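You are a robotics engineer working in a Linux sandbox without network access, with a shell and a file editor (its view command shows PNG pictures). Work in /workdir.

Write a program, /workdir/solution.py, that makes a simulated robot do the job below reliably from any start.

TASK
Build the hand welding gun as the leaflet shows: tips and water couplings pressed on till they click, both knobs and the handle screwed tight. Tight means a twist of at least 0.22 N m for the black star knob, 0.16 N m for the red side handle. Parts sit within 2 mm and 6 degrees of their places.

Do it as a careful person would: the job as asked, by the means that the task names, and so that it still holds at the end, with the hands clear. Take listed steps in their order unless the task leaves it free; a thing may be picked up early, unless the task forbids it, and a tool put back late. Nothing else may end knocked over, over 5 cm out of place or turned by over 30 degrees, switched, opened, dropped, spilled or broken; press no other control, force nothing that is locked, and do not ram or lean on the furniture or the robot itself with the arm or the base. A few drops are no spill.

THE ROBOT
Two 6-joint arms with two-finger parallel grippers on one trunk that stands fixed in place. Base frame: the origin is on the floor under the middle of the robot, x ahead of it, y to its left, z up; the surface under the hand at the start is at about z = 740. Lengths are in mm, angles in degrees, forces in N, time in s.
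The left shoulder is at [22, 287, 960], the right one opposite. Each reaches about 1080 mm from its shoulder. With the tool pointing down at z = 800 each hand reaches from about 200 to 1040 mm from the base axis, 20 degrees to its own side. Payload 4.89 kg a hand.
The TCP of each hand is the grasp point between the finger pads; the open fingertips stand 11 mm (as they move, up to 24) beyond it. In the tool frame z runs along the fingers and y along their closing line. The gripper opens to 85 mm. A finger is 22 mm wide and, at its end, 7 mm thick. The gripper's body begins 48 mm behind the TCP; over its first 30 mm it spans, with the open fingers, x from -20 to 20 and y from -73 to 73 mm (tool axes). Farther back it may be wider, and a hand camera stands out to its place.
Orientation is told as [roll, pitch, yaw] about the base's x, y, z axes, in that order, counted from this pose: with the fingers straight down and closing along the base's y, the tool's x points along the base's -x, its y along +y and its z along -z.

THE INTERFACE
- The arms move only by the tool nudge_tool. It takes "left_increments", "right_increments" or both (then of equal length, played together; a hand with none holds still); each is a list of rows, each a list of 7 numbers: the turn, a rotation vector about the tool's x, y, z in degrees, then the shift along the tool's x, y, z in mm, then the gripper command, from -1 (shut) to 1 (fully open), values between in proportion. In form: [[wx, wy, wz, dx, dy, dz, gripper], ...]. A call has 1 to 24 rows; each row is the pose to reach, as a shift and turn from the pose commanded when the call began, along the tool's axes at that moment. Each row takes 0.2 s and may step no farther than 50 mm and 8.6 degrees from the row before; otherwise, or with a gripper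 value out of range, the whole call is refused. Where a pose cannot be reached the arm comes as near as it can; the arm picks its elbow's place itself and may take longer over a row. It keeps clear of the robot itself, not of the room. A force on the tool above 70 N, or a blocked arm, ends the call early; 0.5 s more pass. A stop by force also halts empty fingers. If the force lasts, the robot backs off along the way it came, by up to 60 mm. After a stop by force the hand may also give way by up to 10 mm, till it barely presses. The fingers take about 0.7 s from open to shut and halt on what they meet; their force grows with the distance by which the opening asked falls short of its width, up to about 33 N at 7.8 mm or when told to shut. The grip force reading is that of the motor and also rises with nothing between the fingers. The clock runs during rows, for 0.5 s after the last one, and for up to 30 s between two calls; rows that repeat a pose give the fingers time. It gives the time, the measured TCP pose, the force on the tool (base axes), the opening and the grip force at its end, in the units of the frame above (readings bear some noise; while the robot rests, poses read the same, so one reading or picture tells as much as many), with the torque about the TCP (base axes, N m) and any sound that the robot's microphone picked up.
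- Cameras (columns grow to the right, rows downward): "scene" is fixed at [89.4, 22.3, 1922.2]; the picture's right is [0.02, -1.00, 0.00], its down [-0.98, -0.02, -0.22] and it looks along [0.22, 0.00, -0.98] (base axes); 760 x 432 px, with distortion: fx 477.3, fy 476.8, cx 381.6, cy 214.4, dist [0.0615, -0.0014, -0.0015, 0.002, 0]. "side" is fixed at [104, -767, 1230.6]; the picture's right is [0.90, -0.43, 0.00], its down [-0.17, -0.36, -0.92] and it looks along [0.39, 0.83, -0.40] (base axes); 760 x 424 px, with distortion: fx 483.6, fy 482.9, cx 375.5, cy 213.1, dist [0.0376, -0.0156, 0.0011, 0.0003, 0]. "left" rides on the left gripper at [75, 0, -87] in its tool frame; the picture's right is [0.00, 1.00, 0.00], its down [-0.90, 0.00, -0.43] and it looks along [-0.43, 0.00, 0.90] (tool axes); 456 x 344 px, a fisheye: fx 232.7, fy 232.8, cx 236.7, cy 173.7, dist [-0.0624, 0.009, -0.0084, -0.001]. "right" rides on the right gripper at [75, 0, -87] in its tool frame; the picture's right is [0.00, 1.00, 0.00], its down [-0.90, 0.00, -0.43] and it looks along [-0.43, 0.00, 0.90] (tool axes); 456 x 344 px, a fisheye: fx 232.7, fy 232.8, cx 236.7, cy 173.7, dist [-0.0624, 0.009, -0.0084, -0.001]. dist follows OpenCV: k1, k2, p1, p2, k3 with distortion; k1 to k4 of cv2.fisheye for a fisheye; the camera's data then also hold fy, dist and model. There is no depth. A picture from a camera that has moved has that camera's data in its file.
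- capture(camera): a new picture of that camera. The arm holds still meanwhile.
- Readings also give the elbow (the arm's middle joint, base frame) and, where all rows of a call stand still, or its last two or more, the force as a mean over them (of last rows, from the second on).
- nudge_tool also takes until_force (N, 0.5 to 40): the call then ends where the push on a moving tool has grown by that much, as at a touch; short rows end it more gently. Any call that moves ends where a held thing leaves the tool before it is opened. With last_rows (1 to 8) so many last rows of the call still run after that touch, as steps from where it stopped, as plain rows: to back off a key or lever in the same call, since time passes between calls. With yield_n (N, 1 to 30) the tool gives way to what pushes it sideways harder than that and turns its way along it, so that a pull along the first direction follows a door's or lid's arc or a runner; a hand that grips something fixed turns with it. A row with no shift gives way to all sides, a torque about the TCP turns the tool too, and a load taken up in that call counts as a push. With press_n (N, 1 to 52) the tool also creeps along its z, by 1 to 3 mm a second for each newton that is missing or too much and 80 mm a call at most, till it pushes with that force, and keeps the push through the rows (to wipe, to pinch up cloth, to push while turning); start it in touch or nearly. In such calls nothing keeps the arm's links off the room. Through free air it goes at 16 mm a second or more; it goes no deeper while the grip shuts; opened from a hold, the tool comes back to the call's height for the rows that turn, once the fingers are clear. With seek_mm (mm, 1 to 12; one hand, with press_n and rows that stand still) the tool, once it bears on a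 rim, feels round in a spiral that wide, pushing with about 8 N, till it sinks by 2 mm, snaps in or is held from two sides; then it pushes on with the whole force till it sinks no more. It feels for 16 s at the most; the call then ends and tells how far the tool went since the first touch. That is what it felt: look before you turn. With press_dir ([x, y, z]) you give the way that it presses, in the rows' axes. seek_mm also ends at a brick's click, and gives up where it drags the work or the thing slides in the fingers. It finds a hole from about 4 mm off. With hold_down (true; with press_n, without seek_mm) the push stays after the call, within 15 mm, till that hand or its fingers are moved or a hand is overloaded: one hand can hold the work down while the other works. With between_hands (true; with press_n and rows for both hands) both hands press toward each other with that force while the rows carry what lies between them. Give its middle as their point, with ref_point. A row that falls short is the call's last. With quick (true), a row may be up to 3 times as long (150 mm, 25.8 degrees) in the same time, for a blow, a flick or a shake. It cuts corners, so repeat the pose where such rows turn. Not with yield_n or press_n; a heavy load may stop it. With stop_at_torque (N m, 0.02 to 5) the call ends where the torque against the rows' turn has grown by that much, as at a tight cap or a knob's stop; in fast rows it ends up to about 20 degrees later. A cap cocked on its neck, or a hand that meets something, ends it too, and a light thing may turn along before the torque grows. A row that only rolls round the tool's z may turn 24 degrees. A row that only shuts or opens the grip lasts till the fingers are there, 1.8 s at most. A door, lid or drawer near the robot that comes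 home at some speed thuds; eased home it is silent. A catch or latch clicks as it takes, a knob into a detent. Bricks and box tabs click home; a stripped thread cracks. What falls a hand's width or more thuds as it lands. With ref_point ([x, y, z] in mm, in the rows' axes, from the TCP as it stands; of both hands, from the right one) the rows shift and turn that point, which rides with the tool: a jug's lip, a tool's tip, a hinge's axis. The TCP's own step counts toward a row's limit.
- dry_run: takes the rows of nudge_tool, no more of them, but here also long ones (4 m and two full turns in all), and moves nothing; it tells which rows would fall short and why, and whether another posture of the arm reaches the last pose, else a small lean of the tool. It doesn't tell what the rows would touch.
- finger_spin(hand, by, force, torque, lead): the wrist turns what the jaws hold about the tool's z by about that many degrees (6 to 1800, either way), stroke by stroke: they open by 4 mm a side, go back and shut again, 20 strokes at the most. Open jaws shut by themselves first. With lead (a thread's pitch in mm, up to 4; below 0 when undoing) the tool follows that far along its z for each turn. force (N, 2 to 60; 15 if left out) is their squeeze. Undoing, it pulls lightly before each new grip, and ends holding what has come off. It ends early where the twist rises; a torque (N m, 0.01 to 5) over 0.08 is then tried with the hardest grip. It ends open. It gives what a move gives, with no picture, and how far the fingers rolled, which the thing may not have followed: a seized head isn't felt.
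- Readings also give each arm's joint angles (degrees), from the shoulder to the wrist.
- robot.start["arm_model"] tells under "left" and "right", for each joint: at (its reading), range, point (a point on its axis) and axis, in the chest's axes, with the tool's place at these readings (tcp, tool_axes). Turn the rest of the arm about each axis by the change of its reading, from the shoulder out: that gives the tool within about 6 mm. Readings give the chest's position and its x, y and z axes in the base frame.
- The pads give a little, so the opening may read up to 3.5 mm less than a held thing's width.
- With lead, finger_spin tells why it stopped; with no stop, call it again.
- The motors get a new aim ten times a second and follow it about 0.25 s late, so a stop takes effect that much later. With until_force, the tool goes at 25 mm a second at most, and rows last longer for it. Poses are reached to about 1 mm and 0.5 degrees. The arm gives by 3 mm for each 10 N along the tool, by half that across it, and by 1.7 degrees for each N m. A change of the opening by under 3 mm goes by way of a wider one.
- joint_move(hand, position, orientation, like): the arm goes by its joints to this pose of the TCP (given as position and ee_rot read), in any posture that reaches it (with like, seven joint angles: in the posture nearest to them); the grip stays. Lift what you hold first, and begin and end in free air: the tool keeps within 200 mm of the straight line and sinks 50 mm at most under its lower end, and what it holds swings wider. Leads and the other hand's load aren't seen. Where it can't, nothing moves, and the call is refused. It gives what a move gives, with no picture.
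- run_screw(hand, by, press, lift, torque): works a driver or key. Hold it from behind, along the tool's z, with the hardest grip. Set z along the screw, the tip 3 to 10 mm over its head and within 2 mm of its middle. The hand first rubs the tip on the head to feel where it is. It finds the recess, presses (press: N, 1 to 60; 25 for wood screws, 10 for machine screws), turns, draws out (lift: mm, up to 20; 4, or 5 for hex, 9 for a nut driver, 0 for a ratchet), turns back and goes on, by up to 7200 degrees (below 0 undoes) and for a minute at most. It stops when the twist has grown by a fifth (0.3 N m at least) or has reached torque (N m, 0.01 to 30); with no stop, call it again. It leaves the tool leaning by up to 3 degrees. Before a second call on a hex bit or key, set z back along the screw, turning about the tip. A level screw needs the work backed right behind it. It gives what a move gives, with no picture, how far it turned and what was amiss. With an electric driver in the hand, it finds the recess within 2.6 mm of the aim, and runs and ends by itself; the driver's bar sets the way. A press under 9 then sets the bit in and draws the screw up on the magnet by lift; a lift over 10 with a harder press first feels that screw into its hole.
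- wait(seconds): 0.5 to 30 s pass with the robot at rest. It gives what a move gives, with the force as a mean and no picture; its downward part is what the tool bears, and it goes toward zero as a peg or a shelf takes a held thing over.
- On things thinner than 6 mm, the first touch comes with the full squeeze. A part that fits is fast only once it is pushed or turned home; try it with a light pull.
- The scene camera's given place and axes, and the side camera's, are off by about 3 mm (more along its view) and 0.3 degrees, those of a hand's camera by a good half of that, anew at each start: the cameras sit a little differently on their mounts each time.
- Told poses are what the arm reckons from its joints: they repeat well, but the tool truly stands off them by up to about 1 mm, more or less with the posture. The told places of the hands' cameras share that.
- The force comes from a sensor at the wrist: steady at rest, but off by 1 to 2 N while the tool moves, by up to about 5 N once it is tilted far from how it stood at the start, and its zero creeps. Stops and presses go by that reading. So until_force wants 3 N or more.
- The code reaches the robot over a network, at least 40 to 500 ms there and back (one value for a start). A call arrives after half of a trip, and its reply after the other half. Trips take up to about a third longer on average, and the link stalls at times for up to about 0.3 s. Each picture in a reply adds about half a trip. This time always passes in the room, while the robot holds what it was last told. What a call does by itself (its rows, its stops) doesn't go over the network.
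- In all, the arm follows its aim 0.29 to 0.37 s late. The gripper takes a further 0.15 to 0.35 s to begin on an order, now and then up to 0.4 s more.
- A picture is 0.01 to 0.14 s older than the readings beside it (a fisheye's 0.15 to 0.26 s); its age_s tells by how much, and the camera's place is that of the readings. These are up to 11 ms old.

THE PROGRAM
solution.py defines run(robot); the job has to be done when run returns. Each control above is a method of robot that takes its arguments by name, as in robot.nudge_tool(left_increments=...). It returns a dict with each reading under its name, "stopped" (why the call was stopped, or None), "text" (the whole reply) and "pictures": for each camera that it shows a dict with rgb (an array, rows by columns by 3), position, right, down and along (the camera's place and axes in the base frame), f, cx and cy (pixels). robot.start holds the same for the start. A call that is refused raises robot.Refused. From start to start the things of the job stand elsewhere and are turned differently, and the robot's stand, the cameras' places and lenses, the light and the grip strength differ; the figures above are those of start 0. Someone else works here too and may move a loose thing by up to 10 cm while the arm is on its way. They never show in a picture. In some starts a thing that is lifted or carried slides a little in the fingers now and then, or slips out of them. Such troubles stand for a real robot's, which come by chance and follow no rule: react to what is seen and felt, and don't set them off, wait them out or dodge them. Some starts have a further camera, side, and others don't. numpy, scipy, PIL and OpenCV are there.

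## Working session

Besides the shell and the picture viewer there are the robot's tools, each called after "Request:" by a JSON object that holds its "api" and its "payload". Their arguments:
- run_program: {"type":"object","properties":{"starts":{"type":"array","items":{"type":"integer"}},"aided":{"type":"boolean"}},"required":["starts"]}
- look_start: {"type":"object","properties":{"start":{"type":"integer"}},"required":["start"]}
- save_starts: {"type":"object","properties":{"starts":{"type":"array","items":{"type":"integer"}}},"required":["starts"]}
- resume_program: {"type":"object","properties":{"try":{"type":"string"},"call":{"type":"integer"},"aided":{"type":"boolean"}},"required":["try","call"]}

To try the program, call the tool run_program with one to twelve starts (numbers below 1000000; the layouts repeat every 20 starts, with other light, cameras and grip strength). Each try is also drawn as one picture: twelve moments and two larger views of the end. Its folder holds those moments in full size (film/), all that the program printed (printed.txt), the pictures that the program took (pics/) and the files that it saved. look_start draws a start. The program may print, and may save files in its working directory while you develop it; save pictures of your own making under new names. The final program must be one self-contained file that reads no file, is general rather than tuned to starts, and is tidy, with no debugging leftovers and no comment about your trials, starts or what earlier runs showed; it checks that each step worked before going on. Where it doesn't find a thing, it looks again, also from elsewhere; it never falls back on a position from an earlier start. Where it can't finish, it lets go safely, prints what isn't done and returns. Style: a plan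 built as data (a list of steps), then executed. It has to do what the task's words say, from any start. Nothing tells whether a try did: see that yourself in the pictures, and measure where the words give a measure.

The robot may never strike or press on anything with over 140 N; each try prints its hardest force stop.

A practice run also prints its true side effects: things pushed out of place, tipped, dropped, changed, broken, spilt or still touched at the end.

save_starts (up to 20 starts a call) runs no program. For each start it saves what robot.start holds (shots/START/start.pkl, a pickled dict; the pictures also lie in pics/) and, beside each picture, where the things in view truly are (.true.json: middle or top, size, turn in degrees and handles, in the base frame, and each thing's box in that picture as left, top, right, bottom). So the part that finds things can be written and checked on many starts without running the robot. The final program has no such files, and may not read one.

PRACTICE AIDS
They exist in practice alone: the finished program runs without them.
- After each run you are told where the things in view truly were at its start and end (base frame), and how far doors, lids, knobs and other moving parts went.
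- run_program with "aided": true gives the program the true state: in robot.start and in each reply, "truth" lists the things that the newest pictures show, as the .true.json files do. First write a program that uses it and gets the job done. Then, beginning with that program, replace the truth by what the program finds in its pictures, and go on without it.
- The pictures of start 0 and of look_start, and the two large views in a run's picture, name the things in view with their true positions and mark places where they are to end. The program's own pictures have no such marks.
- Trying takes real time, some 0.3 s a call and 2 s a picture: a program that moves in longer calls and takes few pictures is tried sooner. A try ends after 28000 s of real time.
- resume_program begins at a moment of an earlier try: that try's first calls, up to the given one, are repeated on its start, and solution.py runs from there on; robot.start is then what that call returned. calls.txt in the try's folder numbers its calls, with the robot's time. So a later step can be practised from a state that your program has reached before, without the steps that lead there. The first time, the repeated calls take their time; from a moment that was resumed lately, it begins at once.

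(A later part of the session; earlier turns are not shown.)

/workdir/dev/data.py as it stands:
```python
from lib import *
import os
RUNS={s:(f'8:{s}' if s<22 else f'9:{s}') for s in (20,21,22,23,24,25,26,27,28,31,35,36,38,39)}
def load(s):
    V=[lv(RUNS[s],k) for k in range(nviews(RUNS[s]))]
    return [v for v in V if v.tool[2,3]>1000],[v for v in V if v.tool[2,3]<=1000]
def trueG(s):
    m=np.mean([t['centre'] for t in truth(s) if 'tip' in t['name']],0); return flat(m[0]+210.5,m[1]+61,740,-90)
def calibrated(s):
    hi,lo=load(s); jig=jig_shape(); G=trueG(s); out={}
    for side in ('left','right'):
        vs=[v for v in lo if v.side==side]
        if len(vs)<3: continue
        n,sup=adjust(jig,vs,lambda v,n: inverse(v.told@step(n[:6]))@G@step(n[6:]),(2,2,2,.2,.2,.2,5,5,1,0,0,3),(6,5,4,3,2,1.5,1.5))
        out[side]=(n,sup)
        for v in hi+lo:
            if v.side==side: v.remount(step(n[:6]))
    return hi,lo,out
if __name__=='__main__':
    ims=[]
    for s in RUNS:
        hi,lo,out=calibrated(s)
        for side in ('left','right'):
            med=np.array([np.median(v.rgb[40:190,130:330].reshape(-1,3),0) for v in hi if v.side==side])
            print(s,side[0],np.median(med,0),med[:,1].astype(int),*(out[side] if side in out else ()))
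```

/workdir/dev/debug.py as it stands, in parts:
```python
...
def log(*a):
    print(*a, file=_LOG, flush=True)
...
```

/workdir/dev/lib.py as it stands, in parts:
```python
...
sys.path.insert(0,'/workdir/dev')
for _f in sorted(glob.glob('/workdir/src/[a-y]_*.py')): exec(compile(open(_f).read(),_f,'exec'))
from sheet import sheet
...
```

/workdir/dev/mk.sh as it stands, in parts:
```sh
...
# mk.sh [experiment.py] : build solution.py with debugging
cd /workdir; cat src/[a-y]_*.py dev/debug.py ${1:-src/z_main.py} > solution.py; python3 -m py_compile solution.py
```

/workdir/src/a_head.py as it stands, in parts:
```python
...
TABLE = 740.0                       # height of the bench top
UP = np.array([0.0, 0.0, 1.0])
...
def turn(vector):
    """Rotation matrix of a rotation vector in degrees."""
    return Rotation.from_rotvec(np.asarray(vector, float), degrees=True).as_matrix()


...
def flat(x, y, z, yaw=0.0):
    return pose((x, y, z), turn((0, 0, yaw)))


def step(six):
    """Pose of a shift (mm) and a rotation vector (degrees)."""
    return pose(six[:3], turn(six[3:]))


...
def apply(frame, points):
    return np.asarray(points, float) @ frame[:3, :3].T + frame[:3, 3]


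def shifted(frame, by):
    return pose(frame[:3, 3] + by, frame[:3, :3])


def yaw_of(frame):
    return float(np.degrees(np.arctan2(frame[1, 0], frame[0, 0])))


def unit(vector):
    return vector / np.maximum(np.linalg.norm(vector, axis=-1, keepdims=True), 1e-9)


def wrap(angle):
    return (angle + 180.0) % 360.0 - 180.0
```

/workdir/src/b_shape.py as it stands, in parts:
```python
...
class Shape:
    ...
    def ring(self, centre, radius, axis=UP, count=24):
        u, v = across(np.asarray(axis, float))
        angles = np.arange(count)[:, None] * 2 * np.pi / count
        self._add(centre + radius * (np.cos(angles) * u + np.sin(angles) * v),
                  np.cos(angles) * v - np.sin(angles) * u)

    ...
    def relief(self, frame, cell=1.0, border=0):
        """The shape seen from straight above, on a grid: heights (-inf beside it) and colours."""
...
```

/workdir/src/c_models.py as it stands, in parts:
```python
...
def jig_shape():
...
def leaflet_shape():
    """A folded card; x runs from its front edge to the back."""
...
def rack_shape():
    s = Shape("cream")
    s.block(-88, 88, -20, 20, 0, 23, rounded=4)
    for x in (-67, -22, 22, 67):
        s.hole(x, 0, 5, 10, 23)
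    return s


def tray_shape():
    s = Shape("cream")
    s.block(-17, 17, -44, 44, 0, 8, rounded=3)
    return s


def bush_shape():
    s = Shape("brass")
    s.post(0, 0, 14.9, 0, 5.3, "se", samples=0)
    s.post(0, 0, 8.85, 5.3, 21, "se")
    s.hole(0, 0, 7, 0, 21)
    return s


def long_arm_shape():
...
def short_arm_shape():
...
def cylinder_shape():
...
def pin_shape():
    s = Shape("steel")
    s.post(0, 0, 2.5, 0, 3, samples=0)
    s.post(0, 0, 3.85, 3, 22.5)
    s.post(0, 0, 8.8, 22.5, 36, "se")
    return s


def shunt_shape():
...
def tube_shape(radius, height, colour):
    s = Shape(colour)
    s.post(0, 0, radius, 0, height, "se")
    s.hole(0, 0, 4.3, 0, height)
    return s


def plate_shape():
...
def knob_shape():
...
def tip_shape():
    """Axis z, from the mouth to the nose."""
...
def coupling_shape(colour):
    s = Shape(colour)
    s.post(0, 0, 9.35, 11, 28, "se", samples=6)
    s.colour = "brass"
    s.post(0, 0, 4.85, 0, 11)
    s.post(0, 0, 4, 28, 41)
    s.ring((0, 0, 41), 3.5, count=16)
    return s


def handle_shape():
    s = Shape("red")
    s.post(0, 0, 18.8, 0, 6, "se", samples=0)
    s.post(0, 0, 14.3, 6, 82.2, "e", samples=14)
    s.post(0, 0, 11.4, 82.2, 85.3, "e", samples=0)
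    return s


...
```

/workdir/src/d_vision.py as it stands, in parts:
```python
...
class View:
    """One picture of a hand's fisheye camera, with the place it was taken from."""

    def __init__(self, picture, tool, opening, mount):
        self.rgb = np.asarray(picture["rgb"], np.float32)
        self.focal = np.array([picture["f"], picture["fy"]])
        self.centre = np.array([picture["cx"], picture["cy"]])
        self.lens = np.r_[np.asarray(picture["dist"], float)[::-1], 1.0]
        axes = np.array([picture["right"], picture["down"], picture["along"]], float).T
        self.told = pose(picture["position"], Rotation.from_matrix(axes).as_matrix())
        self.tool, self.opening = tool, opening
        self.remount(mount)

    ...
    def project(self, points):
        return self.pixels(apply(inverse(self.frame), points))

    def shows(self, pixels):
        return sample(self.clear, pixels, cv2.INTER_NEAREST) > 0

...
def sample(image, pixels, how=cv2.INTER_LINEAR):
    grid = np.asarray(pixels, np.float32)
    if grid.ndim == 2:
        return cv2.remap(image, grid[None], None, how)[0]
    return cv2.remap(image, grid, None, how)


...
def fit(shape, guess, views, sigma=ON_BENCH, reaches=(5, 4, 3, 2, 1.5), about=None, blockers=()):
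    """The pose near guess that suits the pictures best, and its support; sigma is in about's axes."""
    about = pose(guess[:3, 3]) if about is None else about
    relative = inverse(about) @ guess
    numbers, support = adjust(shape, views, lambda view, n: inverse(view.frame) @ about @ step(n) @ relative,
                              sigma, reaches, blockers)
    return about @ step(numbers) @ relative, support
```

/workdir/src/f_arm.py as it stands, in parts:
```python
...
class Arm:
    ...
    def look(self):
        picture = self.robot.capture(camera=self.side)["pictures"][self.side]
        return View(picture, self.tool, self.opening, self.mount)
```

```bash
cd /workdir && python3 - <<'EOF'
p='src/d_vision.py'; s=open(p).read()
def rep(a,b):
    global s
    assert a in s,a
    s=s.replace(a,b)
rep('''    def __init__(self, picture, tool, opening, mount):
''','''    def __init__(self, picture, side, tool, opening, mount):
''')
rep("self.tool, self.opening = tool, opening","self.side, self.tool, self.opening = side, tool, opening")
open(p,'w').write(s)
p='src/f_arm.py'; s=open(p).read()
rep("View(picture, self.tool,","View(picture, self.side, self.tool,")
open(p,'w').write(s)
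EOF
cat > src/e_detect.py <<'EOF'


# ------------------------------------------------------------------ finding things by colour and outline

# Each material from shade to glare, in multiples of the bench's colour.
MATERIALS = {
    "bench": [(0.55, 0.55, 0.55), (1.25, 1.25, 1.26)],
    "black": [(0.12, 0.115, 0.12), (0.9, 0.84, 0.9)],
    "steel": [(0.8, 0.76, 0.79), (3.0, 2.83, 3.0)],
    "cream": [(1.1, 1.0, 0.94), (3.0, 2.76, 2.7)],
    "copper": [(0.6, 0.33, 0.22), (1.7, 1.08, 0.83), (3.6, 2.7, 2.2)],
    "brass": [(0.5, 0.38, 0.15), (1.55, 1.25, 0.72), (3.0, 2.6, 1.7)],
    "yellow": [(1.2, 0.9, 0.3), (2.1, 1.66, 0.68), (3.0, 2.4, 1.1)],
    "red": [(0.7, 0.13, 0.12), (1.45, 0.5, 0.45), (1.9, 1.0, 1.0)],
    "blue": [(0.2, 0.35, 0.8), (0.65, 0.83, 1.4), (1.1, 1.25, 1.8)],
    "navy": [(0.35, 0.42, 0.55), (0.95, 1.0, 1.17)],
    "teal": [(0.45, 0.53, 0.57), (1.1, 1.15, 1.23)],
}
CHANNEL = {name: k for k, name in enumerate(MATERIALS)}
CELL, STOREY = 2.0, 4.0             # grid of the search, across and upward
HALF_SHEET = 200                    # pixels for 45 degrees in a view turned to look straight down


def bench_colour(views):
    """The colour that the bench has in one camera's pictures."""
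    return np.median([np.median(v.rgb[40:190, 130:330].reshape(-1, 3), 0) for v in views], 0)


def materials_of(rgb, bench):
    """For each pixel and material, how much better that material suits it than the bench does."""
    def tone(colours):
        logs = np.log(colours + 0.08 * bench) - np.log(bench)
        return np.c_[logs.mean(1), logs[:, 0] - logs[:, 1], logs[:, 2] - logs[:, 1]].astype(np.float32)

    pixels, likeness = tone(rgb), []
    for shades in MATERIALS.values():
        shades = np.exp(ndimage.zoom(np.log(shades), (12 / len(shades), 1), order=1))
        tones = tone(np.minimum(shades * bench, 255.0))
        spread = 0.022 + 0.2 * np.linalg.norm(tones[:, 1:], axis=1)
        weights = np.c_[np.full(len(tones), 0.12), spread, spread].astype(np.float32) ** -2
        gaps = weights @ pixels.T ** 2 - 2 * (weights * tones) @ pixels.T + (weights * tones ** 2).sum(1)[:, None]
        likeness.append((1 + gaps.min(0) / 6) ** -4)
    likeness = np.array(likeness).T
    rivals = likeness[:, :1] + 0.03
    shares = likeness / (likeness + rivals)
    shares[:, 0] = likeness[:, 0] / (rivals[:, 0] + likeness[:, 1:].max(1) / 2)
    return shares


class Evidence:
    """The materials that some views show above a stretch of the bench, known things left out."""

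    def __init__(self, views, bench, low, high, known=()):
        self.origin = np.floor(np.array(low) / CELL).astype(int)
        self.size = np.ceil(np.array(high) / CELL).astype(int) - self.origin
        self.views, self.storeys = views, {}
        self.sheets = [self._sheet(view, bench[view.side], known) for view in views]

    @staticmethod
    def _sheet(view, bench, known):
        """The view as seen straight down: weighted material shares, and last the weight."""
        slopes = np.stack(np.mgrid[-HALF_SHEET:HALF_SHEET, -HALF_SHEET:HALF_SHEET], -1) / HALF_SHEET
        rays = unit(np.dstack([slopes, -np.ones(slopes.shape[:2])]))
        pixels = view.project(view.eye + rays)
        weight = view.shows(pixels) * np.clip(-rays[..., 2] - 0.69, 0, 1) ** 2 * (1000 / (view.eye[2] - TABLE)) ** 2
        for thing in known:
            for solid in thing.kind.shape.solids:
                corners = apply(thing.frame, solid.corners) - view.eye
                corners = HALF_SHEET * (1 + corners[:, 1::-1] / np.maximum(-corners[:, 2:], 10))
                outline = cv2.convexHull(np.round(corners).astype(np.int32))
                cv2.polylines(cv2.fillConvexPoly(weight, outline, 0), [outline], True, 0, 3)
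        seen = weight > 0
        sheet = np.zeros((*weight.shape, len(MATERIALS) + 1), np.float32)
        sheet[seen, :-1] = materials_of(sample(view.rgb, pixels)[seen], bench) * weight[seen, None]
        sheet[..., -1] = weight
        return sheet

    def storey(self, level):
        """Material shares (0 to 255) on the grid at one height; middling where nothing is seen."""
        if level not in self.storeys:
            total = np.zeros((*self.size, len(MATERIALS) + 1), np.float32) + 0.004
            total[..., -1] = 0.01
            for view, sheet in zip(self.views, self.sheets):
                reach = (view.eye[2] - TABLE - level * STOREY) / CELL
                foot = view.eye[:2] / CELL - self.origin
                low, high = np.clip([foot - reach, foot + reach], 0, self.size).astype(int)
                if np.all(high > low):
                    x, y = HALF_SHEET * (1 + (low - foot) / reach)
                    mapping = np.array([[HALF_SHEET / reach, 0, y], [0, HALF_SHEET / reach, x]])
                    total[low[0]:high[0], low[1]:high[1]] += cv2.warpAffine(
                        sheet, mapping, tuple(map(int, high - low))[::-1], flags=cv2.INTER_LINEAR | cv2.WARP_INVERSE_MAP)
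            self.storeys[level] = (255 * total[..., :-1] / total[..., -1:]).astype(np.uint8)
        return self.storeys[level]

    def share(self, cells, height, colour):
        """Share of a material at grid cells, 0 to 1."""
        x, y = np.clip(cells[..., 0], 0, self.size[0] - 1), np.clip(cells[..., 1], 0, self.size[1] - 1)
        return self.storey(round(height / STOREY))[x, y, CHANNEL[colour]] / 255

    def search(self, kind, rest, count):
        """The likeliest few poses of a kind of thing lying in one of its rests, with their scores."""
        places, heights, colours, inside = stencil(kind, rest)
        yaws = kind.yaws(rest)
        offsets = np.round(np.einsum("aij,pj->pai", turn(yaws[:, None] * UP)[:, :2, :2], places - places[0]) / CELL)
        offsets = offsets.astype(int)
        cells = np.argwhere(self.storey(round(heights[0] / STOREY))[..., CHANNEL[colours[0]]] > 115)
        turns = np.tile(np.arange(len(yaws)), len(cells))
        cells, scores = np.repeat(cells, len(yaws), 0), np.zeros(len(turns))
        for k in range(len(places)):
            share = self.share(cells + offsets[k, turns], heights[k], colours[k])
            scores += (share if inside[k] else 1 - share) / len(places)
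            if k % 6 == 5 and len(scores) > 4000:
                best = np.argpartition(-scores, len(scores) // 2)[:len(scores) // 2]
                cells, turns, scores = cells[best], turns[best], scores[best]
        found = []
        while len(found) < count and np.any(scores > 0.58):
            k = scores.argmax()
            frame = flat(*(cells[k] + self.origin) * CELL, TABLE, yaws[turns[k]]) @ flat(*-places[0], 0)
            found.append((frame @ kind.rests[rest], scores[k]))
            alike = np.abs(wrap(yaws[turns] - yaws[turns[k]])) < kind.mistaken_turn(rest)
            scores[alike & (np.linalg.norm(cells - cells[k], axis=1) * CELL < 6 + kind.radius / 2)] = 0
        return found


@functools.cache
def stencil(kind, rest):
    """Test points of a resting thing: place, height, material, and whether it should be there."""
    frame = kind.rests[rest]
    origin, heights, colours = kind.shape.relief(frame, border=6)
    gap, nearest = ndimage.distance_transform_edt(colours == "", return_indices=True)
    holes = [apply(frame, centre)[:2] - origin for centre, _ in kind.shape.holes] if abs(frame[2, 2]) > 0.99 else []
    grid = np.stack(np.indices(heights.shape), -1)
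    whole = heights < 100
    for centre, (_, radius) in zip(holes, kind.shape.holes):
        whole &= np.linalg.norm(grid - centre, axis=2) > radius + 0.5

    def scatter(mask, count):
        cells = np.argwhere(mask)
        chosen = [cells[np.linalg.norm(cells - cells.mean(0), axis=1).argmin()]]
        distance = np.full(len(cells), np.inf)
        while len(chosen) < min(count, len(cells)):
            distance = np.minimum(distance, np.linalg.norm(cells - chosen[-1], axis=1))
            chosen.append(cells[distance.argmax()])
        return chosen

    areas = {c: ndimage.binary_erosion(whole & (colours == c), iterations=2 if kind.radius > 30 else 1)
             for c in dict.fromkeys(solid.colour for solid in kind.shape.solids)}
    areas = [area for c, area in sorted(areas.items(), key=lambda item: item[0] != kind.shape.colour) if area.sum() > 12]
    total = sum(area.sum() ** 0.5 for area in areas)
    points = [(k / 48 * total / area.sum() ** 0.5, cell, True) for area in areas
              for k, cell in enumerate(scatter(area, round(48 * area.sum() ** 0.5 / total)))]
    rim = (gap > 3) & (gap <= 4.5) & whole[tuple(nearest)]
    points += [((k + 1) / 32, cell, False) for k, cell in enumerate(scatter(rim, 32))]
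    points += [(0.3, np.round(centre).astype(int), False) for centre in holes for _ in range(8 // len(holes))]
    _, cells, inside = zip(*sorted(points, key=lambda point: point[0]))
    source = tuple(nearest[(slice(None), *np.transpose(cells))])
    return np.array(cells) + origin, heights[source], colours[source], inside


def best_views(views, point, count):
    """The views that show a point largest and most squarely."""
    def worth(view):
        away = view.eye - point
        return view.shows(view.project([point]))[0] * unit(away)[2] ** 2 / np.linalg.norm(away)

    return sorted((view for view in views if worth(view) > 0), key=worth)[-count:]
EOF
cat > src/cc_kinds.py <<'EOF'


class Kind:
    """A sort of thing: its shape, the ways it can rest on the bench, and how many there are."""

    def __init__(self, name, shape, count=1, period=360, tilts=(0,), stands=0.0):
        self.name, self.shape, self.count = name, shape, count
        self.period = period        # turn about its z after which it looks the same; 0 if round
        corners = shape.corners()
        self.middle = (corners.min(0) + corners.max(0)) / 2
        self.radius = np.linalg.norm((corners - self.middle)[:, :2], axis=1).max()
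        self.rests = []
        for tilt in tilts:
            frame = step((0, 0, 0, 0, tilt, 0))
            self.rests.append(shifted(frame, (0, 0, stands - apply(frame, corners)[:, 2].min())))

    def yaws(self, rest):
        """The turns worth trying when searching for it."""
        period = self.period if abs(self.rests[rest][2, 2]) > 0.99 else 360
        return np.arange(0, period, np.clip(250 / self.radius, 2, 15)) if period else np.zeros(1)

    def mistaken_turn(self, rest):
        return 100 if self.radius > 30 or abs(self.rests[rest][2, 2]) < 0.99 else 360


JIG = Kind("jig", jig_shape())
LEAFLET = Kind("leaflet", leaflet_shape())
RACK = Kind("rack", rack_shape(), period=180)
TRAY = Kind("tray", tray_shape(), period=180)
BUSH = Kind("flanged bush", bush_shape(), 1, 0, (0, 111, 180))
LONG_ARM = Kind("long arm", long_arm_shape())
SHORT_ARM = Kind("short arm", short_arm_shape())
CYLINDER = Kind("air cylinder", cylinder_shape())
PIN = Kind("clevis pin", pin_shape(), 2, 0, (0, 90, 180))
SHUNT = Kind("shunt", shunt_shape())
COLLAR = Kind("steel collar", tube_shape(9.9, 11.8, "steel"), 2, 0, (0, 90))
SPACER = Kind("nylon spacer", tube_shape(10.9, 26, "cream"), 3, 0, (0, 90))
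PLATE = Kind("side plate", plate_shape())
KNOB = Kind("star knob", knob_shape(), 2, 60, (0, 180))
TIP = Kind("tip", tip_shape(), 2, 0, (90,), 8)
HANDLE = Kind("side handle", handle_shape(), 1, 0, (0, 93.4))
RED_COUPLING = Kind("red coupling", coupling_shape("red"), 1, 0, (0, 90))
BLUE_COUPLING = Kind("blue coupling", coupling_shape("blue"), 1, 0, (0, 90))


class Thing:
    def __init__(self, kind, frame):
        self.kind, self.frame = kind, frame

    @property
    def middle(self):
        return apply(self.frame, self.kind.middle)
EOF
sed -i '1i import functools' src/a_head.py
sed -i 's/^    s.ring((0, 0, 41), 3.5, count=16)$/&\n    s.colour = colour/' src/c_models.py
python3 - <<'EOF'
p='/workdir/src/c_models.py'; s=open(p).read()
s=s.replace('''    s.ring((0, 0, 41), 3.5, count=16)
    s.colour = colour
''','''    s.ring((0, 0, 41), 3.5, count=16)
''')
open(p,'w').write(s)
p='/workdir/src/e_detect.py'; s=open(p).read()
s=s.replace('''[area for c, area in sorted(areas.items(), key=lambda item: item[0] != kind.shape.colour) if area.sum() > 12]''','''[area for area in areas.values() if area.sum() > 12]''')
open(p,'w').write(s)
p='/workdir/dev/lib.py'; s=open(p).read()
s=s.replace("'/workdir/src/[a-y]_*.py'","'/workdir/src/[a-y]*.py'")
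open(p,'w').write(s)
p='/workdir/dev/mk.sh'; s=open(p).read()
s=s.replace("cat src/[a-y]_*.py","export LC_ALL=C; cat src/[a-y]*.py")
open(p,'w').write(s)
EOF
cat > dev/t4.py <<'EOF'
from data import *
ims=[]
for s in RUNS:
    hi,lo=load(s); t0=time.time()
    bench={side:bench_colour([v for v in hi if v.side==side]) for side in ('left','right')}
    E=Evidence(hi,bench,(150,-650),(1150,950)); t1=time.time(); G=trueG(s)
    o=[]
    for kind in (JIG,LEAFLET):
        for P,sc in E.search(kind,0,3):
            Q,sup=fit(kind.shape,P,best_views(hi,apply(P,kind.middle)*(1,1,0)+(0,0,760),6),(10,10,0,0,0,3),(6,4,3,2))
            o.append(f'{kind.name[0]} {Q[:2,3]-G[:2,3]} {yaw_of(Q):.1f} {sc:.2f} {sup:.2f}')
    print(s,f'{t1-t0:.1f} {time.time()-t1:.1f}',' | '.join(o))
EOF
python3 dev/t4.py | sed 's/\[ */[/g; s/  */ /g'
```

```text
20 1.9 8.8 j [-0.27 -0.3 ] -89.8 0.74 0.71 | j [389.53 93.1 ] -2.5 0.67 0.22 | j [-32.64 75.93] -56.1 0.65 0.13 | l [183.13 50.27] -0.5 0.71 0.41 | l [461.28 -101.31] 179.3 0.67 0.34 | l [459.46 61.27] -178.9 0.65 0.30
21 1.6 7.8 j [-1.55 -3.59] -90.0 0.75 0.73 | j [339.52 216.96] -51.5 0.67 0.25 | j [188.87 97.23] 122.2 0.65 0.25 | l [178.87 90.76] 4.8 0.69 0.53 | l [462.6 36.91] -175.4 0.67 0.30 | l [448.65 233.16] -172.6 0.66 0.27
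22 1.8 6.7 j [-0.96 -2.18] -89.8 0.75 0.70 | j [-54.07 -74.17] 178.5 0.67 0.18 | j [-127.69 -14.97] 107.4 0.64 0.18 | l [408.44 49.13] -175.9 0.67 0.34 | l [128.71 70.21] 4.7 0.66 0.48 | l [395.7 218.55] -176.1 0.63 0.30
23 1.5 7.6 j [-0.33 -2.08] -89.9 0.75 0.76 | j [166.47 -58.35] 118.3 0.66 0.29 | j [-79.78 -52.55] 129.8 0.64 0.15 | l [148.69 26.83] 2.0 0.70 0.59 | l [432.89 -46.08] -177.3 0.69 0.27 | l [426.54 97.14] -178.7 0.63 0.31
24 1.6 7.5 j [-1.79 -1.84] -90.0 0.74 0.70 | j [-111.32 -21.98] 90.9 0.65 0.18 | j [-48.82 -76.2 ] -179.3 0.63 0.18 | l [161.04 53.05] -1.7 0.69 0.45 | l [442.26 144.96] -180.0 0.68 0.21 | l [445.01 -48.47] 179.6 0.66 0.29
25 1.6 6.9 j [-0.3 -3.71] -90.1 0.76 0.62 | j [330.68 36.05] -66.3 0.66 0.26 | j [-44.51 -73.85] 179.5 0.65 0.13 | l [155.25 -13.05] 6.1 0.68 0.56 | l [430.49 52.03] -174.4 0.64 0.27 | l [139.92 -235.03] 88.3 0.62 0.20
26 1.5 6.9 j [-3.83 -2.7 ] -90.1 0.78 0.70 | j [-56.05 -73.86] 178.6 0.67 0.14 | j [239.27 13.52] 37.8 0.66 0.21 | l [459.54 30.3 ] -174.9 0.69 0.30 | l [170.81 32.82] 4.1 0.68 0.49 | l [159.07 197.93] 4.1 0.64 0.41
27 1.4 6.6 j [-0.61 -3.04] -90.0 0.74 0.66 | j [188.02 -23.65] 120.2 0.68 0.28 | j [284.54 56.75] 6.9 0.66 0.24 | l [178.73 57.56] -0.4 0.68 0.45 | l [457.17 -81.49] 179.5 0.66 0.47 | l [458.65 117.28] 179.7 0.64 0.41
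28 1.5 6.7 j [-1.71 -1.8 ] -89.9 0.74 0.59 | j [324.85 -13.23] -74.3 0.64 0.24 | j [108.22 -100.47] 39.1 0.63 0.20 | l [140.02 -54.6 ] -13.2 0.67 0.41 | l [409.46 -134.09] 166.5 0.65 0.12 | l [178.45 110.76] -12.9 0.63 0.27
31 1.6 6.5 j [0.5 -0.22] -90.0 0.72 0.72 | j [192.64 -64.73] 43.5 0.67 0.20 | j [82.78 69.56] 25.6 0.64 0.21 | l [121.77 -15.72] -1.3 0.68 0.39 | l [404.12 -30.55] 178.7 0.68 0.40 | l [148. -234.47] 94.8 0.62 0.15
35 1.4 3.8 j [0.83 -5.05] -90.2 0.74 0.66 | j [-34.3 77.46] -52.5 0.64 0.13 | j [-123.07 -24.87] 103.4 0.64 0.17 | l [173.68 -54.03] -11.9 0.63 0.68 | l [202.11 -41.04] 172.7 0.61 0.23 | l [208.18 109.24] -11.9 0.60 0.63
36 1.4 7.5 j [-3.33 -2.95] -90.2 0.73 0.66 | j [-31.84 80.88] -59.1 0.62 0.14 | j [-114.75 -58.41] 162.9 0.62 0.14 | l [145.56 -52.66] 0.2 0.68 0.42 | l [413.82 17.08] 179.6 0.67 0.28 | l [414.04 -136.79] 179.9 0.62 0.35
38 1.4 8.0 j [-0.68 18.67] -90.0 0.72 0.34 | j [-84.38 -54.4 ] 158.5 0.65 0.16 | j [-32.5 83. ] -54.8 0.64 0.16 | l [184.27 138.71] 10.2 0.70 0.46 | l [463.74 202.08] -168.9 0.68 0.27 | l [155.64 294.08] 10.6 0.62 0.42
39 1.6 8.8 j [-2.2 -1.29] -89.9 0.75 0.61 | j [19.58 88.67] -73.9 0.66 0.18 | j [-55.22 -73.67] -179.2 0.64 0.18 | l [103.7 151.26] -2.2 0.63 0.12 | l [474.44 95.57] 179.9 0.63 0.72 | l [252.43 102.46] 14.7 0.62 0.26
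```

```bash
cd /workdir; ls; ls src dev runs; wc -l src/*; cat src/a_head.py src/b_shape.py
```

```text
__pycache__
dev
m0.png
m1.png
pics
runs
shots
solution.py
src
start0
t.png
t2.png
t3.png
dev:
all.py
base.py
cam.py
data.py
debug.py
e1.py
e2.py
e3.py
e4.py
e5.py
fitjig.py
fitjig2.py
fitjig3.py
fitp2.py
fitp3.py
fitp4.py
fitparts.py
fw.py
fw2.py
jigpar.pkl
jigpar2.pkl
leaf.py
lg.sh
lib.py
mk.sh
mont.py
sheet.py
side1.py
sv.py
t1.py
t2.py
t3.py
t4.py
truth.py
views0.pkl

runs:
002_start0
003_start0
004_start0
005_start0
006_start0
007_start0
008_start20
008_start21
009_start22
009_start23
009_start24
009_start25
009_start26
009_start27
009_start28
009_start31
009_start35
009_start36
009_start38
009_start39

src:
a_head.py
b_shape.py
c_models.py
cc_kinds.py
d_vision.py
e_detect.py
f_arm.py
   63 src/a_head.py
  134 src/b_shape.py
  215 src/c_models.py
   52 src/cc_kinds.py
  128 src/d_vision.py
  166 src/e_detect.py
  135 src/f_arm.py
  893 total
import functools
import itertools
from collections import namedtuple

import cv2
import numpy as np
from scipy import ndimage
from scipy.spatial.transform import Rotation

TABLE = 740.0                       # height of the bench top
UP = np.array([0.0, 0.0, 1.0])


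# ------------------------------------------------------------------ poses

def turn(vector):
    """Rotation matrix of a rotation vector in degrees."""
    return Rotation.from_rotvec(np.asarray(vector, float), degrees=True).as_matrix()


def turn_of(matrix):
    return Rotation.from_matrix(matrix[:3, :3]).as_rotvec(degrees=True)


def pose(position=(0, 0, 0), rotation=None):
    out = np.eye(4)
    out[:3, 3] = position
    if rotation is not None:
        out[:3, :3] = rotation
    return out


def flat(x, y, z, yaw=0.0):
    return pose((x, y, z), turn((0, 0, yaw)))


def step(six):
    """Pose of a shift (mm) and a rotation vector (degrees)."""
    return pose(six[:3], turn(six[3:]))


def inverse(frame):
    return pose(-frame[:3, :3].T @ frame[:3, 3], frame[:3, :3].T)


def apply(frame, points):
    return np.asarray(points, float) @ frame[:3, :3].T + frame[:3, 3]


def shifted(frame, by):
    return pose(frame[:3, 3] + by, frame[:3, :3])


def yaw_of(frame):
    return float(np.degrees(np.arctan2(frame[1, 0], frame[0, 0])))


def unit(vector):
    return vector / np.maximum(np.linalg.norm(vector, axis=-1, keepdims=True), 1e-9)


def wrap(angle):
    return (angle + 180.0) % 360.0 - 180.0


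# ------------------------------------------------------------------ solid models

def rectangle(x0, x1, y0, y1):
    return [(x0, y0), (x1, y0), (x1, y1), (x0, y1)]


def arc(x, y, radius, start=0.0, end=360.0, count=12):
    angles = np.radians(np.linspace(start, end, count, endpoint=end - start != 360))
    return [(x + radius * np.cos(a), y + radius * np.sin(a)) for a in angles]


def across(axis):
    """Two unit vectors square to an axis and to each other."""
    first = unit(np.cross(axis, (0, 1, 0) if abs(axis[1]) < 0.9 else (1, 0, 0)))
    return first, np.cross(axis, first)


Solid = namedtuple("Solid", "normals offsets corners colour")
Relief = namedtuple("Relief", "origin heights colours")


class Shape:
    """A rigid thing: the edges a camera sees, and convex solids that hide and collide."""

    def __init__(self, colour):
        self.colour = colour        # of the solids added next
        self.points, self.tangents = np.zeros((0, 3)), np.zeros((0, 3))
        self.rods = []              # cylinders, whose outline depends on the viewpoint
        self.solids, self.holes = [], []

    def _add(self, points, tangents):
        self.points = np.vstack([self.points, points])
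        self.tangents = np.vstack([self.tangents, tangents])

    def line(self, corners, z, spacing=3.0, frame=np.eye(4)):
        for a, b in zip(corners, corners[1:]):
            a, b = apply(frame, [(*a, z), (*b, z)])
            count = max(1, round(np.linalg.norm(b - a) / spacing))
            along = (np.arange(count)[:, None] + 0.5) / count
            self._add(a + along * (b - a), np.tile(unit(b - a), (count, 1)))

    def ring(self, centre, radius, axis=UP, count=24):
        u, v = across(np.asarray(axis, float))
        angles = np.arange(count)[:, None] * 2 * np.pi / count
        self._add(centre + radius * (np.cos(angles) * u + np.sin(angles) * v),
                  np.cos(angles) * v - np.sin(angles) * u)

    def solid(self, outline, z0, z1, frame=np.eye(4)):
        """A prism on a convex, anticlockwise outline."""
        outline = np.array(outline, float)
        sides = np.roll(outline, -1, 0) - outline
        normals = unit(np.c_[sides[:, 1], -sides[:, 0], np.zeros(len(sides))])
        offsets = np.r_[(normals[:, :2] * outline).sum(1), z1, -z0]
        normals = np.vstack([normals, UP, -UP]) @ frame[:3, :3].T
        corners = apply(frame, [(x, y, z) for x, y in outline for z in (z0, z1)])
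        self.solids.append(Solid(normals, offsets + normals @ frame[:3, 3], corners, self.colour))

    def block(self, x0, x1, y0, y1, z0, z1, rounded=1.0, spacing=3.0):
        self.solid(rectangle(x0, x1, y0, y1), z0, z1)
        for y in (y0, y1):
            self.line([(x0 + rounded, y), (x1 - rounded, y)], z1, spacing)
        for x in (x0, x1):
            self.line([(x, y0 + rounded), (x, y1 - rounded)], z1, spacing)

    def rod(self, start, end, radius, rims="", samples=4):
        """A cylinder; rims names the ends that show a circle: 's'tart, 'e'nd."""
        start, end = np.array(start, float), np.array(end, float)
        axis = unit(end - start)
        self.solid(arc(0, 0, radius), 0, np.linalg.norm(end - start),
                   pose(start, np.array([*across(axis), axis]).T))
        if samples:
            self.rods.append((start + axis, end - axis, radius, samples))
        for name, centre in (("s", start), ("e", end)):
            if name in rims:
                self.ring(centre, radius, axis)

    def post(self, x, y, radius, z0, z1, rims="", samples=4):
        self.rod((x, y, z0), (x, y, z1), radius, rims, samples)

    def hole(self, x, y, radius, z0, z1):
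        self.holes.append(((x, y, z1), radius))
        for z in (z0, z1):
            self.ring((x, y, z), radius, count=16)

    def edges(self, eye):
        """Edge points and their directions, as seen from eye."""
        points, tangents = [self.points], [self.tangents]
        for start, end, radius, samples in self.rods:
            axis = unit(end - start)
            out = eye - start - axis * ((eye - start) @ axis)
            near = min(1.0, radius / max(np.linalg.norm(out), 1e-6))
            for side in (1, -1):
                rim = near * unit(out) + side * np.sqrt(1 - near ** 2) * np.cross(axis, unit(out))
                points.append(np.linspace(start, end, samples) + radius * rim)
                tangents.append(np.tile(axis, (samples, 1)))
        return np.vstack(points), np.vstack(tangents)

    def hides(self, points, eye, margin=-0.6):
        """Which points lie behind a solid, each solid grown by margin."""
        hidden = np.zeros(len(points), bool)
        for solid in self.solids:
            rate = (eye - points) @ solid.normals.T
            rate[np.abs(rate) < 1e-9] = 1e-9
            t = (solid.offsets + margin - points @ solid.normals.T) / rate
            hidden |= np.where(rate < 0, t, 0).max(1) < np.where(rate > 0, t, 1).min(1).clip(max=1)
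        return hidden

    def distance(self, points):
        """About how far each point lies outside the shape."""
        return np.min([(points @ solid.normals.T - solid.offsets).max(1) for solid in self.solids], 0)

    def corners(self):
        return np.vstack([solid.corners for solid in self.solids])

    def relief(self, frame, cell=1.0, border=0):
        """The shape seen from straight above, on a grid: heights (-inf beside it) and colours."""
        corners = apply(frame, self.corners())[:, :2] / cell
        origin = np.floor(corners.min(0)).astype(int) - border
        size = np.ceil(corners.max(0)).astype(int) + border + 1 - origin
        heights, colours = np.full(size, -np.inf), np.full(size, "", object)
        for solid in self.solids:
            normals = solid.normals @ frame[:3, :3].T
            corners = apply(frame, solid.corners)[:, :2] / cell - origin
            (x0, y0), (x1, y1) = corners.min(0).astype(int), corners.max(0).astype(int) + 1
            places = cell * (np.stack(np.mgrid[x0:x1, y0:y1], -1) + origin)
            room = solid.offsets + normals @ frame[:3, 3] - places @ normals[:, :2].T
            slope = np.where(np.abs(normals[:, 2]) < 1e-6, 1e-6, normals[:, 2])
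            top, bottom = (room / slope)[..., slope > 0].min(-1), (room / slope)[..., slope < 0].max(-1)
            seen = (top >= bottom) & (top > heights[x0:x1, y0:y1])
            heights[x0:x1, y0:y1][seen] = top[seen]
            colours[x0:x1, y0:y1][seen] = solid.colour
        return Relief(origin, heights, colours)
```

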